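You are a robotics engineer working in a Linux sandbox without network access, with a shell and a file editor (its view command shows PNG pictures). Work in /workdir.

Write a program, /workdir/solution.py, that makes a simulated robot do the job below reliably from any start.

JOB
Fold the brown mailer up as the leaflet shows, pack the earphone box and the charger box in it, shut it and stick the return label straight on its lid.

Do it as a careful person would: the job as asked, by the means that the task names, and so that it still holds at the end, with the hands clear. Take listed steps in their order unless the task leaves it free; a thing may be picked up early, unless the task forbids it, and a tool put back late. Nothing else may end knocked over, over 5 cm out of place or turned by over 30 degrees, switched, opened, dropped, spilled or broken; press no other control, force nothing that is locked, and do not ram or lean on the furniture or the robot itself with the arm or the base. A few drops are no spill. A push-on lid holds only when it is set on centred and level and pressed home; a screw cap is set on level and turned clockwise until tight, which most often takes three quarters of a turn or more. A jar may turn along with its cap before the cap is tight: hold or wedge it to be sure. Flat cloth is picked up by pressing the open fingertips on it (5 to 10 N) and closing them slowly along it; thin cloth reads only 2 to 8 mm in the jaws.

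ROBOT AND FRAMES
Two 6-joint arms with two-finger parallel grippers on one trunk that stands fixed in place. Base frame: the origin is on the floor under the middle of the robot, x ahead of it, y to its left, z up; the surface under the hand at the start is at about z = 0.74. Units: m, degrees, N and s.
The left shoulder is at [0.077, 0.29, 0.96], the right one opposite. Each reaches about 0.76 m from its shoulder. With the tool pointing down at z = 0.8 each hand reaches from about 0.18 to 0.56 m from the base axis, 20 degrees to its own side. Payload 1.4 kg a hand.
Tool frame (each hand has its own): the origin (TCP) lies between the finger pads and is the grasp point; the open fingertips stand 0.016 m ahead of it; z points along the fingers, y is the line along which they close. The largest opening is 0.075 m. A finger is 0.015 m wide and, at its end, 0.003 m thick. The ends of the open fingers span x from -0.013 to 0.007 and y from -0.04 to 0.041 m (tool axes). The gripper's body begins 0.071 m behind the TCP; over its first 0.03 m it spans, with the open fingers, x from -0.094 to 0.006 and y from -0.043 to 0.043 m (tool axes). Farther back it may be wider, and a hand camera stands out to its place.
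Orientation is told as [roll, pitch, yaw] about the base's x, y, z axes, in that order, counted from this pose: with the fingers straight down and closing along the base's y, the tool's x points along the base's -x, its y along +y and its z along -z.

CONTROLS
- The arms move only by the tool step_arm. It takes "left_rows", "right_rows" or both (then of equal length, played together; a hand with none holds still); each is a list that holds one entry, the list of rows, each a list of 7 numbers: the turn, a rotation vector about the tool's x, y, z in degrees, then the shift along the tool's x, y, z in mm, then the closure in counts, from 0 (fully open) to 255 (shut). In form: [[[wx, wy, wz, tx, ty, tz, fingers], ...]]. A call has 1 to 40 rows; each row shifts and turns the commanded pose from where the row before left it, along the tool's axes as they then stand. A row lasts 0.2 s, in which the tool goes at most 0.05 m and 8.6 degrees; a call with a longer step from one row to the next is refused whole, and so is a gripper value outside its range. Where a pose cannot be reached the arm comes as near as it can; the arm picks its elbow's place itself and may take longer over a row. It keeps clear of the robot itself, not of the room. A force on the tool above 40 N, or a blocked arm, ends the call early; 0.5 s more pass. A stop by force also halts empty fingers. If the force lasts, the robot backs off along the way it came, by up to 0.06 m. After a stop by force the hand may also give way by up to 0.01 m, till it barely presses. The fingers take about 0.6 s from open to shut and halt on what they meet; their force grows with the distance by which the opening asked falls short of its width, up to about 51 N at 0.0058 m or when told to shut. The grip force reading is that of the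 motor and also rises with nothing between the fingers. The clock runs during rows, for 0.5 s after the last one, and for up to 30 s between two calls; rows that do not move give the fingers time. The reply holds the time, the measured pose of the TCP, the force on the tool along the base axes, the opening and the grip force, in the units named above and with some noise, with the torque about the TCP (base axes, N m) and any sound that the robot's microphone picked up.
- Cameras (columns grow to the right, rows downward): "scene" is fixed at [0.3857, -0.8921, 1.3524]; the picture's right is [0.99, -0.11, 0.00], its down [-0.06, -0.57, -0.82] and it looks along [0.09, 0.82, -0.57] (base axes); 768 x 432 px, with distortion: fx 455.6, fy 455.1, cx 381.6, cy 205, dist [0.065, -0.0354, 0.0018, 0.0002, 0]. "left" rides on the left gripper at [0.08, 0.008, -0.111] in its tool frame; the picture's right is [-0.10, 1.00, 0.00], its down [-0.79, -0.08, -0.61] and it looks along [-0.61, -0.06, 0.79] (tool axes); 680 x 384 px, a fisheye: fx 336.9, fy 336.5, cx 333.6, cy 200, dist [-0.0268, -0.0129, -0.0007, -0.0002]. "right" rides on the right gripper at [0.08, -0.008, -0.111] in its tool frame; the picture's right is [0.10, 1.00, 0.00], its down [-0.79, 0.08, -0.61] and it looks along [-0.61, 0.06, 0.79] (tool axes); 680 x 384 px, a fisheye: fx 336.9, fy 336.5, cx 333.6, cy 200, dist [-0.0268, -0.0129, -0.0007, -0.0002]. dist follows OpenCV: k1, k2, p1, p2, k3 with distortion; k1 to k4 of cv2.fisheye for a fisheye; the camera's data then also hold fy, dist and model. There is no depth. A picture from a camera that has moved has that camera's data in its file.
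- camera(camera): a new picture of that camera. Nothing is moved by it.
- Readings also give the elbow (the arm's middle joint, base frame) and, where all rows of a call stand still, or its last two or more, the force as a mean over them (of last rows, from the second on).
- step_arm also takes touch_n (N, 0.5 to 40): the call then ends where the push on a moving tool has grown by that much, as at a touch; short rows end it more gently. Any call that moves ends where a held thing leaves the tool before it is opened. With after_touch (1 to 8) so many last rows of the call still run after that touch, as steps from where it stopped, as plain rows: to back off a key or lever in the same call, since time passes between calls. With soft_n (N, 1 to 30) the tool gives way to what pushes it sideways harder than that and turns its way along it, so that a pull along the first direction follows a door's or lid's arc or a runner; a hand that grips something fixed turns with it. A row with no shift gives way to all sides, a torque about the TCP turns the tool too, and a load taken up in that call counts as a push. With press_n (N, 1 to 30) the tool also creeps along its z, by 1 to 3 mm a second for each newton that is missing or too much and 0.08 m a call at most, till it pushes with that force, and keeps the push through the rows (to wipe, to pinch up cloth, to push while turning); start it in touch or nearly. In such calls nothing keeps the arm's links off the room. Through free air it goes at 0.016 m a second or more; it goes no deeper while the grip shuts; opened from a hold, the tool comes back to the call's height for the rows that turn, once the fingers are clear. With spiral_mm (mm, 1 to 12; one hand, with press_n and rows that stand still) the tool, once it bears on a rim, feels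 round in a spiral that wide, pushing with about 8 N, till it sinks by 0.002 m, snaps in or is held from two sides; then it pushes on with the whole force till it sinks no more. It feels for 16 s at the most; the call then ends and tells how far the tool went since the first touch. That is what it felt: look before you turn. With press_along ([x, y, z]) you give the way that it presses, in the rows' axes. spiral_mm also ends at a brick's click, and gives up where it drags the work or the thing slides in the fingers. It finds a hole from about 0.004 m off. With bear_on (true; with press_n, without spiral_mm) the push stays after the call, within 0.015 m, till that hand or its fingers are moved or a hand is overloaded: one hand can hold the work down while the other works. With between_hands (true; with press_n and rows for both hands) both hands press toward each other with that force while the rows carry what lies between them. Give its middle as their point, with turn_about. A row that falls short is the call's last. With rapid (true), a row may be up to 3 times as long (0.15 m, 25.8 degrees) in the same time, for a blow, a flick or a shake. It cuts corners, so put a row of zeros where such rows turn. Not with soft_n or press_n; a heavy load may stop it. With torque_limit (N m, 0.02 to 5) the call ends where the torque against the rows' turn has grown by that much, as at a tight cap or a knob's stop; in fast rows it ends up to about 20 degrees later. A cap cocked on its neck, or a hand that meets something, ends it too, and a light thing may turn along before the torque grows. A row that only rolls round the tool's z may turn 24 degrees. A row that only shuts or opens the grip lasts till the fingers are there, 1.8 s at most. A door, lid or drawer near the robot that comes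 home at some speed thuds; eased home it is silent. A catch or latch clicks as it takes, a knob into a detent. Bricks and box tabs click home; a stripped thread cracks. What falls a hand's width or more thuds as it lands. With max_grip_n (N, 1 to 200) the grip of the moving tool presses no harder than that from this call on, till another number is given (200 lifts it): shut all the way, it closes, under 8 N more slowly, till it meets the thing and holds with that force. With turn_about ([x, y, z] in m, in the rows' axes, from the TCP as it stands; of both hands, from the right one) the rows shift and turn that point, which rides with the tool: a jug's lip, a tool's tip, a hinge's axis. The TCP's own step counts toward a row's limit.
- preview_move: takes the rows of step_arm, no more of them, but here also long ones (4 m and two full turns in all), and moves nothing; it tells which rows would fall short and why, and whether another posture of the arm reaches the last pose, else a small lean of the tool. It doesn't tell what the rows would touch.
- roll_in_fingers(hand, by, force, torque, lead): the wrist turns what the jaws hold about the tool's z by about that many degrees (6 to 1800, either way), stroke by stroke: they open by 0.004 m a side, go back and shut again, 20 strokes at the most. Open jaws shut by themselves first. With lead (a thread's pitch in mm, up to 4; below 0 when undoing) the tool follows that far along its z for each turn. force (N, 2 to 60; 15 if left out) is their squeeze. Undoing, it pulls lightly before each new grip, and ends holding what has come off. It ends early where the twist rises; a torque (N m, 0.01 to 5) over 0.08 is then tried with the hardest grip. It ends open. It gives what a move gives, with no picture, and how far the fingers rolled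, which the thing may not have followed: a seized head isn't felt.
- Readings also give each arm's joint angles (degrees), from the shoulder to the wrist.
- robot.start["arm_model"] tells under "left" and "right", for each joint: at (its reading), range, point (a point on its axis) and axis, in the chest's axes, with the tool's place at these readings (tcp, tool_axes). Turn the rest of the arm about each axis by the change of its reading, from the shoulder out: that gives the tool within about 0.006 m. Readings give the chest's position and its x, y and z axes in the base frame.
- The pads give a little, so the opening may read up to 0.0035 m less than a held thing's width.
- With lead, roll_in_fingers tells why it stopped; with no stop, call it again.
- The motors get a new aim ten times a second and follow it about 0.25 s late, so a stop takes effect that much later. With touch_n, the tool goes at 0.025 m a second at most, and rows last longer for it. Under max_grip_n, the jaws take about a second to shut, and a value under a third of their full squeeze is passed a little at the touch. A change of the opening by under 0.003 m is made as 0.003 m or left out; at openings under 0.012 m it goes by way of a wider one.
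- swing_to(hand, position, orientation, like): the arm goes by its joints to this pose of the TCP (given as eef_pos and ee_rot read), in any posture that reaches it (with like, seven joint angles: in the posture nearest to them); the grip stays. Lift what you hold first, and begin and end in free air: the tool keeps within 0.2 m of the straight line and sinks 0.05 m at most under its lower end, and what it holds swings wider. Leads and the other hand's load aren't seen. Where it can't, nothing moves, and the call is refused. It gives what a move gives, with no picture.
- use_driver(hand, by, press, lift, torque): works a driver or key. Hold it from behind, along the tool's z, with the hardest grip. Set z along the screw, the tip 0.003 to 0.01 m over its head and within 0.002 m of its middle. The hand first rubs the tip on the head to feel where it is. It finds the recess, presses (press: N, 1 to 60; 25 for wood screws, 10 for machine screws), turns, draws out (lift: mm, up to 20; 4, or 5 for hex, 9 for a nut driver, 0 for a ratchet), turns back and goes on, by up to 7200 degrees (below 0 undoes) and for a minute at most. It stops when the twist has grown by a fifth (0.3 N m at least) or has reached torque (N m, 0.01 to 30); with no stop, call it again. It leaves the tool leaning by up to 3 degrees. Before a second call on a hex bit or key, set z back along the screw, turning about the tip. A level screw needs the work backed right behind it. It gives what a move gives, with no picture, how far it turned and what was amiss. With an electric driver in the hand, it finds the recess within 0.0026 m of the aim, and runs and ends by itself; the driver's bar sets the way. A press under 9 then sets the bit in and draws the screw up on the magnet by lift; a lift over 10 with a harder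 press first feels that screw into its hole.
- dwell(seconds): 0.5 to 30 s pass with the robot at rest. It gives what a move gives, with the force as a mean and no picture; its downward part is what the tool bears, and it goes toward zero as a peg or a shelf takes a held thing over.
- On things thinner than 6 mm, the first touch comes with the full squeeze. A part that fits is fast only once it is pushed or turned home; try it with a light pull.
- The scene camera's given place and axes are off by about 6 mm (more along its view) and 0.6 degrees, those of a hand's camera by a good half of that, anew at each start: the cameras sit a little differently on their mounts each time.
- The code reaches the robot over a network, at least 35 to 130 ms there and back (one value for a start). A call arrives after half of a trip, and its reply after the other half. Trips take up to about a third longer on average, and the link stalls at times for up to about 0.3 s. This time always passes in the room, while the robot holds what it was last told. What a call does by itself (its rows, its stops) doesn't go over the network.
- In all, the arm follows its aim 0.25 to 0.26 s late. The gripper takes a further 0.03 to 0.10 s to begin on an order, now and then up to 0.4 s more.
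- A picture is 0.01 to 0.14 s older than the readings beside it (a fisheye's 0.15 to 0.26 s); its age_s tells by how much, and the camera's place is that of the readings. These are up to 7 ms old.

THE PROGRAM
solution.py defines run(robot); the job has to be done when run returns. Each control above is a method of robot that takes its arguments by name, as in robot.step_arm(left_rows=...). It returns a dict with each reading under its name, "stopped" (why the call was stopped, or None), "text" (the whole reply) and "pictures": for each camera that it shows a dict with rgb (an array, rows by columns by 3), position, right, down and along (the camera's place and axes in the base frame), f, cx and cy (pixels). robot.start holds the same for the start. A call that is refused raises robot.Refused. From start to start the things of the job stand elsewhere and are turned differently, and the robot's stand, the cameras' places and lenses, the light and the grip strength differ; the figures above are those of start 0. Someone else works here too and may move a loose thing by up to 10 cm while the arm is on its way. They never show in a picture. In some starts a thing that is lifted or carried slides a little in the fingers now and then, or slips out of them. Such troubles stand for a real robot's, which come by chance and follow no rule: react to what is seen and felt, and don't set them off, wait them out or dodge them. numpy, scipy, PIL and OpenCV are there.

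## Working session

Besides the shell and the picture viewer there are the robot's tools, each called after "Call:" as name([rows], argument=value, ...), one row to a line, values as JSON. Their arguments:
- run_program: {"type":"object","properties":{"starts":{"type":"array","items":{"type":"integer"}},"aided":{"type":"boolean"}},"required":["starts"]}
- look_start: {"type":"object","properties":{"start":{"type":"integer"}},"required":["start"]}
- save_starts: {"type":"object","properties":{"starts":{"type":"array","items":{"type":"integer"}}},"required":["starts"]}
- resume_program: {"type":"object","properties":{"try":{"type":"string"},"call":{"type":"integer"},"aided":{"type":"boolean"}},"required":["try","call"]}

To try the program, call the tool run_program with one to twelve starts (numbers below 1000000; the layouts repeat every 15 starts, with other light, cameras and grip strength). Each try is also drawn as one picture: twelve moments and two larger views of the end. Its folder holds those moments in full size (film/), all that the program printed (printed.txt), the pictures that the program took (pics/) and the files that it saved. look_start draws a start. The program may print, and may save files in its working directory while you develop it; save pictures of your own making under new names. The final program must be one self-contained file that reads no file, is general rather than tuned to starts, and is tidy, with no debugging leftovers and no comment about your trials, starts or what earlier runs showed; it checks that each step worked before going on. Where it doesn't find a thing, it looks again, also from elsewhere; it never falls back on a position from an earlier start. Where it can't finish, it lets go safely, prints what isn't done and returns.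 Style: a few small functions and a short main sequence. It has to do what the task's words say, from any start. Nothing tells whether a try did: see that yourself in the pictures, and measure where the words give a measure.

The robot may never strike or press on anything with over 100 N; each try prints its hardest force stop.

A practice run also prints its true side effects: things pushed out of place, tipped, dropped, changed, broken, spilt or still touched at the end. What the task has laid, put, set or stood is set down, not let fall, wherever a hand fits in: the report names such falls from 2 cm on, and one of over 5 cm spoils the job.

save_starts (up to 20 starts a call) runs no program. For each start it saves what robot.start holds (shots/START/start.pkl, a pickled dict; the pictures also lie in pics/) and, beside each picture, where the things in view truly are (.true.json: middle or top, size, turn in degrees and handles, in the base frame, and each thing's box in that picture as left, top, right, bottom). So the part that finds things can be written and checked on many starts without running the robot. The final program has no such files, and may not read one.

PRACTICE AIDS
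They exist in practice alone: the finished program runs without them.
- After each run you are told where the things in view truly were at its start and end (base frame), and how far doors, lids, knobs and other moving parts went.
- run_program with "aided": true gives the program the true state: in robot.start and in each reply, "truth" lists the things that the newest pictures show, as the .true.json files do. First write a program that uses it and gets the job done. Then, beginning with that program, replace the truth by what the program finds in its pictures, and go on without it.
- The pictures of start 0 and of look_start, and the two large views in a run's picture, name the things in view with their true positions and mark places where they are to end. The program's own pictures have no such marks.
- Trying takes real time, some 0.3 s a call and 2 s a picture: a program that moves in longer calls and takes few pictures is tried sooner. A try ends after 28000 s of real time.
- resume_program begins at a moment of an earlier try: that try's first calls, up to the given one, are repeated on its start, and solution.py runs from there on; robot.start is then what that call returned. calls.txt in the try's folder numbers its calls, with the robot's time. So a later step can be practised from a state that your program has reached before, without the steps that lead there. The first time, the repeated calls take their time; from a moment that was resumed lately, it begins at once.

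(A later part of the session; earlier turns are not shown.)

```bash
cd /workdir; cat solution.py; wc -l core.py model.py see.py job.py plan.py ops.py main.py dev.py; cat main.py; cat dev.py
```

```text
import os; os.environ['OMP_NUM_THREADS']=os.environ['OPENBLAS_NUM_THREADS']='1'
import sys; sys.path.insert(0,'/workdir')
import dev
def run(robot):
    dev.steps(dev.begin(robot),None,tries=1)
   308 core.py
   139 model.py
   148 see.py
   253 job.py
   383 plan.py
   654 ops.py
    53 main.py
    97 dev.py
  2035 total
from ops import *

# ---------------------------------------------------------------- the job
STEPS = [('find the blank', calibrate), ('find the other things', survey), ('lay the blank out', lay_out),
         ('crease the back wall', pry, 'back'), ('crease the front wall', pry, 'front'),
         ('stand the front wall up', fold_front), ('stand the back wall up', fold_back),
         ('turn the right ears in', fold_ears, 'right'), ('turn the left ears in', fold_ears, 'left'),
         ('fold the left side', fold_left_side), ('fold the right side', fold_right_side), ('bring the mailer round', bring_round),
         ('pack the earphone box', pack, 'earphone box'), ('pack the charger box', pack, 'charger box'),
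         ('fold the flap', fold_flap), ('fold the wings', fold_wings), ('shut the lid', shut_lid),
         ('take the label', take_label), ('stick the label on', stick_label), ('smooth the label', smooth_label)]


def retreat(job):
    """Sets down what is carried, lets go, and draws the hands back the way their fingers point."""
    job.relax()
    with contextlib.suppress(Failed):
        if job.carried:
            hand, (name, place, grasp) = job.left, job.carried
            travel(job, on_box(hand, place, grasp, 100), speed=30)
            set_down(job, hand, name, lambda z, down: on_box(hand, place, grasp, z, down))
    job.carried = None
    for hand in job.hands:
        with contextlib.suppress(Failed):
            here = hand.now
            job.go(hand, (here, FREE))
            job.go(hand, (here, FREE), (here, FREE), grip=counts(hand.opening / MM + 14), max_grip_n=200)
            job.go(hand, raised((here @ pose(p=(0, 0, -.07)), FREE), 25), speed=15)
            job.go(hand, hand.lifted(170), hand.home(), grip=OPEN)


def attempt(job, step, *arguments):
    """Does a step, and begins it anew from a safe place if it fails; gives the last trouble, or None."""
    for _ in range(job.tries):  #dev
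        try:
            step(job, *arguments)
            return None
        except Failed as failure:
            trouble = str(failure)
            job.failed(trouble)  #dev
            retreat(job)
            if isinstance(failure, Lost):
                job.find_anew()
    return trouble


def run(robot):
    job = Job(robot)
    for number, (what, *step) in enumerate(STEPS):
        trouble = attempt(job, *step)
        if trouble:
            print(f'Stopped, as {trouble}. Not done:', ', '.join(what for what, *_ in STEPS[number:]))
            return
# development helpers (never part of the final program)
import pickle, os, time, glob, sys, traceback
from main import *
import main
def fmt(): np.set_printoptions(precision=1, suppress=True, linewidth=250)
def things(r): return {t['name']: t for t in r.get('truth', [])}
NAMES={'front wall':'front','back wall':'back','lid':'lid','tuck flap':'flap'}
def short(n):
    n=n.replace('brown mailer ','')
    return NAMES.get(n) or n.replace(' wall top',' top').replace(' wall','').replace('lid wing','wing')
def brief(n): return n.replace('right ','R').replace('left ','L').replace(' ear','e')
LOG=[None]
def log(*a):
    if LOG[0]: return print(*a)
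    with open('log.txt','a') as f: print(*a,file=f)
class Dev(Job):
    stops=[]; calls=0; last=0; true={}; truth={}; pic=None; worst=0; tries=3; aided=True; fit=(0,0)
    def call(s, name, **kw):
        s.calls += 1; r = Job.call(s,name,**kw)
        odd = [l[:200] for l in r['text'].split('\n') if not l.startswith(('left_', 'right_', 'chest', 't:','stops so far')) and 'joints allow a turn' not in l and l.strip()]
        if odd: log('  NOTE', s.calls, r['t'], odd)
        s.last=s.calls
        return r
    def picture(s,name):
        robot=s.robot
        class Tap:
            def camera(**kw):
                s.calls+=1; r=robot.camera(**kw); s.truth=things(r); s.true={**s.true,**{short(n):t['now'] for n,t in s.truth.items() if 'now' in t}}; return r
        s.robot=Tap
        try: s.pic=Job.picture(s,name)
        finally: s.robot=robot
        p={k:v for k,v in s.pic.items() if k not in('rgb','raw')}; h=getattr(s,name,None)
        pickle.dump(dict(p,t=s.reply['t'],white=s.white[name],name=name,truth=s.truth,box=s.box,hbox=h and h.box,angles=dict(s.angles),opening=h and h.opening,mount=h and h.mount,jpg=cv2.imencode('.jpg',s.pic['raw'][...,::-1],[1,95])[1]),open('shot_%04d.pkl'%s.calls,'wb'))
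        return s.pic
    def move(s,paths,**kw):
        s.worst=0
        try: Job.move(s,paths,**kw)
        finally:
            if s.worst>.002: log('  IK SHORT',s.calls,round(s.worst*1000,1),[(h.side[0],np.degrees(h.wanted).round()) for h in paths])
    def dump(s,tag):
        robot,pic,r=s.robot,s.pic,s.reply; s.robot=s.pic=s.reply=None
        try:
            for f in ('/workdir/state/%s.pkl' % key(r),'state_%04d.pkl'%s.calls): pickle.dump(s, open(f, 'wb'))
        finally: s.robot,s.pic,s.reply=robot,pic,r
        log('==',tag,'resume at',s.last,'t',r['t'])
    def failed(s,trouble):
        log('!! FAILED',s.calls,trouble,[f.name+':%d'%f.lineno for f in traceback.extract_tb(sys.exc_info()[2])][1:])
        s.ang('failed',('scene','left','right')); s.dump('failure')
    def note(s,*a): log(' ',s.calls,*a)
    def where(s):
        m=s.truth.get('brown mailer') or s.truth.get('brown mailer inside')
        return 'true %s %s'%(np.array(m['centre'][:2])*1000,m['yaw']) if m else ''
    def whereis(s,name):
        t=s.truth.get('return label' if name=='label' else name)
        return 'is %s yaw %s tilt %s z %s'%(np.array(t['centre'])*1000,t['yaw'],t.get('tilt'),t.get('foot_top_z')) if t else ''
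    def look(s,hand,loose=None,**kw):
        old=hand.tip(); ok=Job.look(s,hand,loose,**kw)
        log('look',s.calls,hand.side[0],'' if ok else 'BAD',s.fit[0],'%.2f'%s.fit[1],'d',hand.tip()-old,'box',(s.box[:2,3]*1000).round(),'%.0f'%heading(s.box),s.where(),' '.join('%s %.0f(%s)'%(brief(k),s.angles.get(k,0),'%.0f'%s.true.get(k,-99) if k in map(short,s.truth) else '?') for k in loose or {}))
        import tt; cv2.imwrite('look_%04d.jpg'%s.calls,tt.draw(s.pic,inv(hand.box)@hand.now@hand.mount,s.angles))
        return ok
    def tell(s, hand, tag='', finger=0):
        log('%-8s' % tag, s.calls, hand.side[0], 'tip', hand.tip(finger), 'goal', hand.tip(finger,hand.goal), 'F', hand.flip@hand.box[:3, :3].T @ hand.force, 'op %.1f' % (hand.opening * 1000))
    def ang(s, tag='', cams=('scene',)):
        if not s.aided: return
        T = {}
        for c in cams: s.picture(c); T.update(s.truth)
        m = T.get('brown mailer', {}); fresh={short(n) for n in T}
        old=getattr(s,'shown',{}); at=(m.get('centre'), m.get('yaw'), m.get('tilt')); log('  ANG', tag, s.calls, at if at!=old.get('at') and m else '', ' '.join('%s=%.0f' % (brief(n), a) for n, a in sorted(s.true.items()) if n in fresh and abs(a-old.get(n,0)) > 1.5)); s.shown={**old,'at':at,**{n:a for n,a in s.true.items() if n in fresh and abs(a-old.get(n,0))>1.5}}
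        s.truth=T
        return T
def key(r): return '%.1f_%.4f_%.4f' % (r['t'], r['left_eef_pos'][0], r['right_eef_pos'][1])
def begin(robot,cls=Dev):
    fmt(); cv2.setNumThreads(1)
    if robot.start['t'] == 0: s=cls(robot); s.reply=robot.start
    else:
        me = np.array(key(robot.start).split('_'), float)
        f = min(glob.glob('/workdir/state/*.pkl'), key=lambda f: np.abs((np.array(f.split('/')[-1][:-4].split('_'), float) - me) * [.001, 1, 1]).sum())
        log('resume', f, me); s = pickle.load(open(f, 'rb')); s.robot = robot; s.left.read(robot.start); s.right.read(robot.start); s.reply=robot.start; s.calls=s.last
    s.aided='truth' in robot.start
    return s
def steps(s,last=None,tries=3):
    s.tries=tries
    for what,*step in STEPS:
        if what not in s.done:
            t0=time.process_time()
            try: trouble=attempt(s,*step)
            except Exception: log(traceback.format_exc()); print('crash in',what); return
            if trouble: log('GAVE UP',what,trouble); print('gave up:',what,trouble); return
            s.done.add(what); s.dump('DONE %s (cpu %.0f)'%(what,time.process_time()-t0))
        if what==last: return
    log('ALL DONE')
def shot(f):
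    p=pickle.load(open(f,'rb')); p['raw']=cv2.imdecode(p['jpg'],1)[...,::-1].copy(); p['rgb']=p['raw']/p['white']
    if p['mount'] is not None:
        class A: opening=p['opening']; mount=p['mount']
        p['rgb'][hidden(p,A)]=np.nan
    return p
```

```bash
cd /workdir; sed -i 's/tries=1/tries=2/' solution.py; cat solution.py; cat core.py model.py
```

```text
import os; os.environ['OMP_NUM_THREADS']=os.environ['OPENBLAS_NUM_THREADS']='1'
import sys; sys.path.insert(0,'/workdir')
import dev
def run(robot):
    dev.steps(dev.begin(robot),None,tries=2)
import cv2
import numpy as np
from scipy.optimize import least_squares
from scipy.spatial import cKDTree
from scipy.spatial.transform import Rotation

TABLE = 0.74
CARD = 0.003
MM = 0.001
DOWN = np.diag([-1.0, 1.0, -1.0])
FRICTION = np.radians([.25, .68, .55, .35, .42, .36])
STIFFNESS = np.array([80, 80, 80, 10, 10, 10.])
EFFORT = np.array([4, 5, 4, 2, 2, 1.2]) / STIFFNESS
SAG = np.radians([0, .05, .22, .45, .1, .1])
NATURAL = np.array([[0, -1, 0], [-1, 0, 0], [0, 0, -1.]])
OPEN, SHUT = 0, 255


class Failed(Exception):
    pass


class Stopped(Failed):
    pass


class Lost(Failed):
    pass


# ---------------------------------------------------------------- geometry

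def turn(vector):
    return cv2.Rodrigues(np.asarray(vector, float))[0]


def turn_of(R):
    return Rotation.from_matrix(R[:3, :3]).as_rotvec()


def rx(deg):
    return turn([np.radians(deg), 0, 0])


def ry(deg):
    return turn([0, np.radians(deg), 0])


def rz(deg):
    return turn([0, 0, np.radians(deg)])


def pose(R=np.eye(3), p=(0, 0, 0)):
    M = np.eye(4)
    M[:3, :3], M[:3, 3] = R, p
    return M


def hinged(R, point):
    """A turn about a point that is given in mm."""
    return pose(R, (np.eye(3) - R) @ point * MM)


def inv(M):
    return pose(M[:3, :3].T, -M[:3, :3].T @ M[:3, 3])


def apply(M, points):
    return np.asarray(points, float) @ M[:3, :3].T + M[:3, 3]


def nudge(M, six):
    return M @ pose(turn(six[3:]), six[:3])


def blend(A, B, t):
    return pose(turn(turn_of(B @ inv(A)) * t) @ A[:3, :3], A[:3, 3] + (B[:3, 3] - A[:3, 3]) * t)


def unit(v):
    v = np.asarray(v, float)
    return v / np.linalg.norm(v, axis=-1, keepdims=True)


def frame(columns):
    U, _, V = np.linalg.svd(np.array(columns, float).T)
    return U @ V


def heading(M):
    return np.degrees(np.arctan2(M[1, 0], M[0, 0]))


def wrap(deg, period=360):
    return (deg + period / 2) % period - period / 2


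# ---------------------------------------------------------------- arms

def hand_points(opening=60):
    """Points on the gripper, its camera and the wrist, in the tool's frame."""
    finger = [(6, 3, 16), (-6, 3, 16), (6, 7, -2), (-23, 6, -2), (6, 13, -22), (-45, 14, -25), (6, 24, -50), (-72, 10, -40), (-100, 6, -50)]
    rest = [(x, y, -80) for x in (6, -47, -100) for y in (9, 27, 45)] + [(25, 8, -103), (45, 8, -103), (65, 8, -103), (85, 20, -98), (85, 20, -124)]
    rest += [(-44, 30, -150), (-70, 12, -150), (-14, 15, -210), (-74, 15, -210)]
    return MM * np.array([(x, side * y, z) for x, y, z in [(x, y + opening / 2, z) for x, y, z in finger] + rest for side in (-1, 1)])


class Arm:
    """Kinematics of one arm, with the calibration from read to true joint angles."""

    def __init__(self, start, side):
        model, real = start['arm_model'][side], [0, 1, 3, 4, 5, 6]
        chest = np.array(start['chest position'])
        self.side = side
        self.sign = 1 if side == 'left' else -1
        self.q0 = np.radians(model['at'])[real]
        self.range = np.radians(model['range'])[real]
        self.points = np.array(model['point'])[real] + chest
        self.axes = unit(np.array(model['axis'])[real])
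        self.tool = pose(frame(model['tool_axes']), model['tcp'] + chest)
        self.offset = np.zeros(6)
        self.grip, self.unsure = OPEN, False
        self.q = self.q0
        self.read(start)
        self.mount = self.given_mount = inv(self.reading) @ camera_pose(start['pictures'][side])
        self.take_up()

    def chain(self, q):
        M, axes, points = np.eye(4), [], []
        for axis, point, angle in zip(self.axes, self.points, q - self.q0):
            axes.append(M[:3, :3] @ axis)
            points.append(apply(M, point))
            R = turn(axis * angle)
            M = M @ pose(R, point - R @ point)
        return M @ self.tool, np.array(axes), np.array(points)

    def fk(self, q):
        return self.chain(q)[0]

    def ik(self, M, q, bias=0.0, margin=.025):
        """Joint angles near q for the tool pose M, and the error that is left (m); the place counts before the turn."""
        weight = np.array([1, 1, 1, .05, .05, .05])
        low, high = self.range[:, 0] + bias + margin, self.range[:, 1] + bias - margin
        q = np.clip(q, low, high)
        for _ in range(40):
            F, axes, points = self.chain(q)
            error = np.r_[M[:3, 3] - F[:3, 3], turn_of(M @ inv(F))] * weight
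            J = np.vstack([np.cross(axes, F[:3, 3] - points).T, axes.T]) * weight[:, None]
            for _ in range(2):
                step = np.linalg.solve(J.T @ J + (1e-6 + error @ error) * np.eye(6), J.T @ error)
                J[:, (q <= low) & (step < 0) | (q >= high) & (step > 0)] = 0
            if np.abs(step).max() < 5e-5:
                break
            q = np.clip(q + step * min(1, .5 / np.abs(step).max()), low, high)
        return q, np.linalg.norm(error)

    def bias(self, q):
        """True less read joint angles: the offsets, and the sag under the arm's own weight."""
        F, axes, p = self.chain(q)
        loads = [((p[1] + p[2]) / 2, 14, 2), ((p[2] + p[3]) / 2, 10, 3), (p[4], 4.5, 4), ((2 * p[5] + F[:3, 3]) / 3, 9, 6)]
        torque = sum((np.cross(at - p, [0, 0, -weight]) * axes).sum(1) * (np.arange(6) < n) for at, weight, n in loads)
        return self.offset + SAG * torque

    def read(self, reply):
        R = Rotation.from_euler('xyz', reply[self.side + '_ee_rot'], degrees=True).as_matrix() @ DOWN
        self.reading = pose(R, reply[self.side + '_eef_pos'])
        self.q = self.ik(self.reading, np.radians(reply[self.side + '_joint angles'])[[0, 1, 3, 4, 5, 6]], margin=-.1)[0]
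        self.opening = reply[self.side + '_opening']
        self.force = np.array(reply[self.side + '_contact_force'])
        self.torque = np.array(reply[self.side + '_ft_torque'])

    def take_up(self):
        """Goes on from where the arm stands, after its commanded pose was set to that."""
        self.aim, self.wanted = self.reading, self.q
        self.lead, self.push, self.extra = np.zeros((3, 6))

    def deflection(self, q, wrench, point):
        """How far the joints give under a force and torque at this point of the tool."""
        F, axes, points = self.chain(q)
        return (np.cross(axes, apply(F, point) - points) @ wrench[:3] + axes @ wrench[3:]) / STIFFNESS

    def bent(self, M, push):
        """The pose that has to be commanded for the tool to push like this at the pose M."""
        q = self.ik(M, self.q0)[0]
        return self.fk(q + self.deflection(q, push, (0, 0, .016)))

    def guess_aim(self):
        """Reckons the commanded pose from the motors' load, after a row fell short."""
        self.aim = self.fk(self.q - self.deflection(self.q, np.r_[self.force, self.torque], (0, 0, 0)))
        self.unsure = True

    @property
    def now(self):
        return self.fk(self.q + self.bias(self.q))

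    @property
    def goal(self):
        return self.fk(self.wanted + self.bias(self.wanted))

    def room(self, M):
        """How far (about, in mm) each of these tool poses keeps from the joints' limits, full stretch and the trunk."""
        x, z = M[..., :3, 0], M[..., :3, 2]
        wrist = M[..., :3, 3] - .1663 * z - .044 * x - (*self.points[0, :2], self.points[1, 2])
        way = np.arctan2(wrist[..., 1], wrist[..., 0])
        (x0, x1), (z0, z1) = [(v[..., 0] * np.cos(way) + v[..., 1] * np.sin(way), v[..., 1] * np.cos(way) - v[..., 0] * np.sin(way)) for v in (x, z)]
        tilt = np.arctan2(z0, z[..., 2])
        out, up = np.hypot(wrist[..., 0], wrist[..., 1]) - .02 - .074 * np.sin(tilt), wrist[..., 2] - .074 * np.cos(tilt)
        bend = np.arccos(np.clip((out ** 2 + up ** 2 - .1333) / .1332, -1, 1))
        q2, q3, q5 = np.arctan2(out, up) - np.arctan2(np.sin(bend), 1.047 + np.cos(bend)), bend + .24, np.arccos(-self.sign * z1)
        q = np.stack([-self.sign * way, q2, q3, wrap(tilt - q2 - q3, 2 * np.pi), q5,
                      np.arctan2(-self.sign * x1, (x0 * np.cos(tilt) - x[..., 2] * np.sin(tilt)) * np.sin(q5))], -1) - self.offset
        joints = np.degrees(np.minimum(q - self.range[:, 0], self.range[:, 1] - q)).min(-1)
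        ahead, height = (M[..., i, :3] @ hand_points().T + M[..., i, 3:] for i in (0, 2))
        near = np.array([0, .1, 2.3, .7, 1.57, 0])
        ahead = ahead - max(0, (self.fk(near + self.bias(near)) - self.fk(near))[0, 3])
        trunk = np.maximum(ahead - .178, np.minimum(ahead - .14, height - .87)).min(-1)
        self.parts = q, 2 * (joints - 2), (.511 - np.hypot(out, up)) / MM, trunk / MM  #dev
        return np.minimum(2 * (joints - 2), np.minimum(.511 - np.hypot(out, up), trunk) / MM)

    def advance(self, M, push):
        """The step of the command that takes the tool to the true pose M, pushing with that force.

        Each joint is led by its friction."""
        bias = self.bias(self.wanted)
        q, self.shortfall = self.ik(M, self.wanted + bias, bias)
        q = q - bias
        self.lead = np.clip(self.lead + 4 * (q - self.wanted), -FRICTION, FRICTION)
        load = self.deflection(q, push, (0, 0, .016))
        aim = self.fk(np.clip(q + self.lead + load + self.extra, self.range[:, 0] + .01, self.range[:, 1] - .01))
        step = inv(self.aim) @ aim
        self.aim, self.wanted, self.push = aim, q, push
        return step

    def rows(self, step, parts):
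        poses = [blend(np.eye(4), step, i / parts) for i in range(parts + 1)]
        steps = [inv(A) @ B for A, B in zip(poses, poses[1:])]
        return [[*np.degrees(turn_of(S)).tolist(), *(S[:3, 3] / MM).tolist(), self.grip] for S in steps]


# ---------------------------------------------------------------- cameras

def camera_pose(picture):
    return pose(frame([picture['right'], picture['down'], picture['along']]), picture['position'])


def project(picture, camera, points):
    x, y, z = apply(inv(camera), np.atleast_2d(points)).T
    k = picture['dist']
    if picture['model'] == 'fisheye':
        r = np.hypot(x, y) + 1e-12
        angle = np.arctan2(r, z)
        a2 = np.minimum(angle, 1.4) ** 2
        scale = angle * (1 + a2 * (k[0] + a2 * (k[1] + a2 * (k[2] + a2 * k[3])))) / r
        x, y = x * scale, y * scale
    else:
        x, y = x / np.maximum(z, 1e-3), y / np.maximum(z, 1e-3)
        r2 = np.minimum(x * x + y * y, 1.5)
        scale = 1 + r2 * (k[0] + r2 * (k[1] + r2 * k[4]))
        x, y = (x * scale + 2 * k[2] * x * y + k[3] * (r2 + 2 * x * x),
                y * scale + 2 * k[3] * x * y + k[2] * (r2 + 2 * y * y))
    return np.c_[picture['f'] * x + picture['cx'], picture['fy'] * y + picture['cy']]


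def rays(picture, camera, pixels):
    K = np.array([[picture['f'], 0, picture['cx']], [0, picture['fy'], picture['cy']], [0, 0, 1]])
    undo = cv2.fisheye.undistortPoints if picture['model'] == 'fisheye' else cv2.undistortPoints
    xy = undo(np.asarray(pixels, float).reshape(-1, 1, 2), K, np.array(picture['dist'], float)).reshape(-1, 2)
    return unit(np.c_[xy, np.ones(len(xy))] @ camera[:3, :3].T)


def on_level(picture, camera, pixels, z):
    v = rays(picture, camera, pixels)
    return camera[:3, 3] + v * ((z - camera[2, 3]) / v[:, 2:])


def sample(image, pixels):
    pixels = pixels.astype(np.float32)
    return cv2.remap(image, pixels[..., 0], pixels[..., 1], cv2.INTER_LINEAR, borderValue=(np.nan,) * 3)


def mount_shift(pictures, arm):
    """How far the hand camera sits from its given place, from where the open fingertips show against a light ground."""
    picture, zoom, tips = pictures[0], 6, []
    greys = np.sort([p['raw'].mean(2, dtype=np.float32) for p in pictures], 0)
    grey = cv2.GaussianBlur(greys[-3:].mean(0), (0, 0), .5)
    for side in (-1, 1):
        u, v = project(picture, arm.given_mount, [.0065, side * .0385, .015])[0].astype(int) - (35, 30)
        patch = cv2.resize(grey[v:v + 70, u:u + 70], None, fx=zoom, fy=zoom, interpolation=cv2.INTER_CUBIC)
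        dark = patch < (np.percentile(patch, 3) + np.median(patch)) / 2
        _, labels, stats, _ = cv2.connectedComponentsWithStats(dark.astype(np.uint8))
        rows, columns = np.nonzero(labels == 1 + stats[1:, 4].argmax())
        top = np.array([columns[rows < rows.min() + 3 * zoom].mean(), rows.min()])
        tips.append((top + .5) / zoom - .5 + (u, v))
    a, b = rays(picture, arm.given_mount, tips)
    depth = np.linalg.lstsq(np.c_[-a, b], [0, .0782, 0], rcond=None)[0]
    return (.0065, 0, .015) - arm.given_mount[:3, 3] - (a * depth[0] + b * depth[1]) / 2


def hidden(picture, arm):
    """The pixels of a hand camera that show its own gripper or lie outside its lens."""
    mask = np.ones(picture['rgb'].shape[:2], np.uint8)
    cv2.circle(mask, (int(picture['cx']), int(picture['cy'])), 355, 0, -1)
    half, outline = arm.opening / 2 / MM, [(6.5, 0, 16), (6.5, 3, 16), (6.5, 27, -50), (-50, 16, -31), (-6, 0, 16), (-100, 0, -50), (6.5, 0, -67)]
    parts = [[(x, side * (half + y), z) for x, y, z in outline] for side in (-1, 1)]
    parts.append([(x, y, z) for x in (-94, 6) for y in (-48, 48) for z in (-60, -80)])
    for part in parts:
        cv2.fillPoly(mask, [cv2.convexHull(project(picture, arm.mount, np.array(part) * MM).astype(np.int32))], 1)
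    return cv2.dilate(mask, np.ones((7, 7))) > 0
from core import *

# ---------------------------------------------------------------- the mailer
# Its frame: X to the right, Y from the front wall to the lid, Z up from the table; lengths in mm.


def both_halves(half):
    return half + [(-x, y) for x, y in half[::-1] if x]


def make_panels():
    """Each panel of the flat blank: its parent, the way it extends, its crease's place, its outline."""
    panels = {
        'base': (None, (0, 0), 0, both_halves([(93.3, -56.5), (93.3, 56.5)])),
        'front': ('base', (0, -1), 56.5, both_halves([(0, -112.5), (7, -115.5), (10, -123), (90, -123), (90, -56.5)])),
        'back': ('base', (0, 1), 56.5, both_halves([(90, 56.5), (90, 123.5)])),
        'lid': ('back', (0, 1), 123.5, both_halves([(82.5, 123.5), (82.5, 233.5)])),
        'flap': ('lid', (0, 1), 233.5, both_halves([(77, 233.5), (77, 275), (74, 285), (67, 292), (57, 294.5)]))}
    ear = [(90, 59.5), (138, 59.5), (141, 62.5), (141, 105.5), (116, 120), (90, 120.5)]
    inner = [(167.1, 53.5), (230.5, 50.7), (230.5, 40), (233.5, 39), (233.5, 21), (230.5, 20)]
    for side, sign in (('right', 1), ('left', -1)):
        for name, parent, crease, outline in (
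                ('front ear', 'front', 90, [(x, -y) for x, y in ear]),
                ('back ear', 'back', 90, ear),
                ('outer', 'base', 93.3, [(93.3, -58), (160.3, -57.7), (160.3, 57.7), (93.3, 58)]),
                ('top', side + ' outer', 160.3, [(160.3, -53.5), (167.1, -53.5), (167.1, 53.5), (160.3, 53.5)]),
                ('inner', side + ' top', 167.1, inner + [(x, -y) for x, y in inner[::-1]]),
                ('wing', 'lid', 82.3, [(82.3, 127), (102, 133.3), (122, 150), (139, 173), (139, 206), (82.3, 226)])):
            panels[side + ' ' + name] = (parent, (sign, 0), crease, [(sign * x, y) for x, y in outline])
    return panels


def make_rim():
    """Points along all outlines: the panel's number, the point, and the outline's direction there."""
    owner, points, along = [], [], []
    for number, (*_, outline) in enumerate(PANELS.values()):
        for a, b in zip(np.array(outline), np.roll(outline, -1, 0)):
            count = int(np.ceil(np.linalg.norm(b - a) / 5))
            for t in (np.arange(count) + .5) / count:
                owner.append(number)
                points.append([*(a + (b - a) * t) * MM, 0])
                along.append([*unit(b - a), 0])
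    return np.array(owner), np.array(points), np.array(along)


PANELS = make_panels()
OWNER, RIM, ALONG = make_rim()


def fold(angles):
    """Where each panel goes when the creases stand at these angles."""
    places = {}
    for name, (parent, way, crease, _) in PANELS.items():
        R = turn(np.radians(angles.get(name, 0)) * np.array([way[1], -way[0], 0]))
        point = np.array([way[0] * crease * MM, way[1] * crease * MM, CARD / 2])
        places[name] = places.get(parent, np.eye(4)) @ pose(R, point - R @ point)
    return places


def carry(angles, owner, points):
    M = np.array(list(fold(angles).values()))[owner]
    return np.einsum('nij,nj->ni', M[:, :3, :3], points) + M[:, :3, 3]


def silhouette(picture, camera, angles):
    """The rim points that bound the mailer in the picture: owners, flat points, pixels and outward normals."""
    owner, points = np.r_[OWNER, OWNER], np.r_[RIM, RIM + (0, 0, CARD)]
    pixels = project(picture, camera, carry(angles, owner, points))
    ahead = project(picture, camera, carry(angles, owner, points + np.r_[ALONG, ALONG] * MM))
    normals = unit(ahead - pixels + 1e-9)[:, ::-1] * (1, -1)
    zoom = 2
    mask = np.zeros(np.array(picture['rgb'].shape[:2]) * zoom, np.uint8)
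    for number in range(len(PANELS)):
        low, high = np.rint(pixels[owner == number] * zoom * 8).clip(-1e5, 1e5).astype(np.int32).reshape(2, -1, 2)
        for polygon in (low, high, (low + high) // 2):
            cv2.fillPoly(mask, [polygon], 1, shift=3)
        for a, b in zip(low, high):
            cv2.line(mask, a, b, 1, 1, shift=3)
    mask = cv2.morphologyEx(mask, cv2.MORPH_CLOSE, np.ones((9, 9))).astype(np.float32)
    across = sample(mask, (pixels[:, None] + normals[:, None] * np.array([-4, -1.2, 1.2, 4])[:, None]) * zoom)
    normals *= np.where(across[:, :1] > across[:, 3:], 1, -1)
    keep = (np.minimum(across[:, :2].sum(1), across[:, 2:].sum(1)) < .3) & (np.abs(across[:, 0] - across[:, 3]) > .9)
    keep &= ((pixels - np.roll(pixels, len(RIM), 0)) * normals).sum(1) >= 0
    return owner[keep], points[keep], pixels[keep], normals[keep]


def brownness(rgb):
    return (rgb[..., 0] - rgb[..., 2]) / (rgb.sum(-1) + .15)


def card_edges(brown, bright, pixels, normals, reach):
    """How far along each normal the card ends, and whether such an end was found."""
    steps = np.arange(-reach - 3, reach + 3.01, .5)
    line = pixels[:, None] + normals[:, None] * steps[:, None]
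    w, v = sample(brown, line), sample(bright, line)
    drop = np.nan_to_num(w[:, 4:-8] - w[:, 8:-4]) * (v[:, 12:] > .5 * v[:, :-12]) * (w[:, :-12] > .08) * (w[:, 12:] < .075)
    i, k = np.arange(len(pixels)), drop.argmax(1).clip(1, drop.shape[1] - 2)
    a, b, c = drop[i, k - 1], drop[i, k], drop[i, k + 1]
    return steps[6:-6][k] + .25 * (a - c) / np.minimum(a - 2 * b + c, -1e-6), (b > .04) & (b >= np.maximum(a, c))


def track(picture, camera, angles, loose, sway, slide, reaches):
    """Fits the card's edges in the picture, given the camera's pose in the mailer's frame.

    The camera may be off by sway (mm, degrees), the mailer may have slid on the table by slide (mm, degrees)
    and the loose creases may be off by so many degrees. Gives the camera's pose, the mailer's slide,
    the creases' angles, and the number of edge points that fit."""
    rgb = cv2.GaussianBlur(picture['rgb'], (0, 0), .7)
    brown, bright = brownness(rgb), rgb.mean(2)
    spread = np.r_[[sway[0] * MM] * 3, [np.radians(sway[1])] * 3, [slide[0] * MM] * 2, np.radians([slide[1], *loose.values()])]
    x, count, share = np.zeros(len(spread)), 0, 0

    def state(x):
        slid = pose(turn((0, 0, x[8])), (x[6], x[7], 0))
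        turned = {name: angles.get(name, 0) + np.degrees(a) for name, a in zip(loose, x[9:])}
        return inv(slid) @ nudge(camera, x[:6]), slid, {**angles, **turned}

    for reach in reaches:
        owner, points, pixels, normals = silhouette(picture, *state(x)[::2])
        if len(owner) < 20:
            break
        shift, found = card_edges(brown, bright, pixels, normals, reach)
        target = pixels + normals * shift[:, None]

        def miss(x):
            C, _, A = state(x)
            return ((project(picture, C, carry(A, owner, points)) - target) * normals).sum(1)

        J = (np.array([miss(x + 1e-5 * e) for e in np.eye(len(x))]) - miss(x)).T / 1e-5
        prior = np.diag((max(1.5, reach / 2) / spread) ** 2)
        for _ in range(4):
            r = miss(x)
            weight = found / (1 + (r / max(.7, reach / 5)) ** 2)
            x = x - np.linalg.solve(J.T @ (J * weight[:, None]) + prior, J.T @ (weight * r) + prior @ x)
        count = int((found & (np.abs(miss(x)) < 1)).sum())
        share = count / max(1, np.isfinite(sample(brown, pixels[:, None])).sum())
        track.info = owner, pixels, normals, found, miss(x)
    track.share = share
    return (*state(x), count, share)
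```

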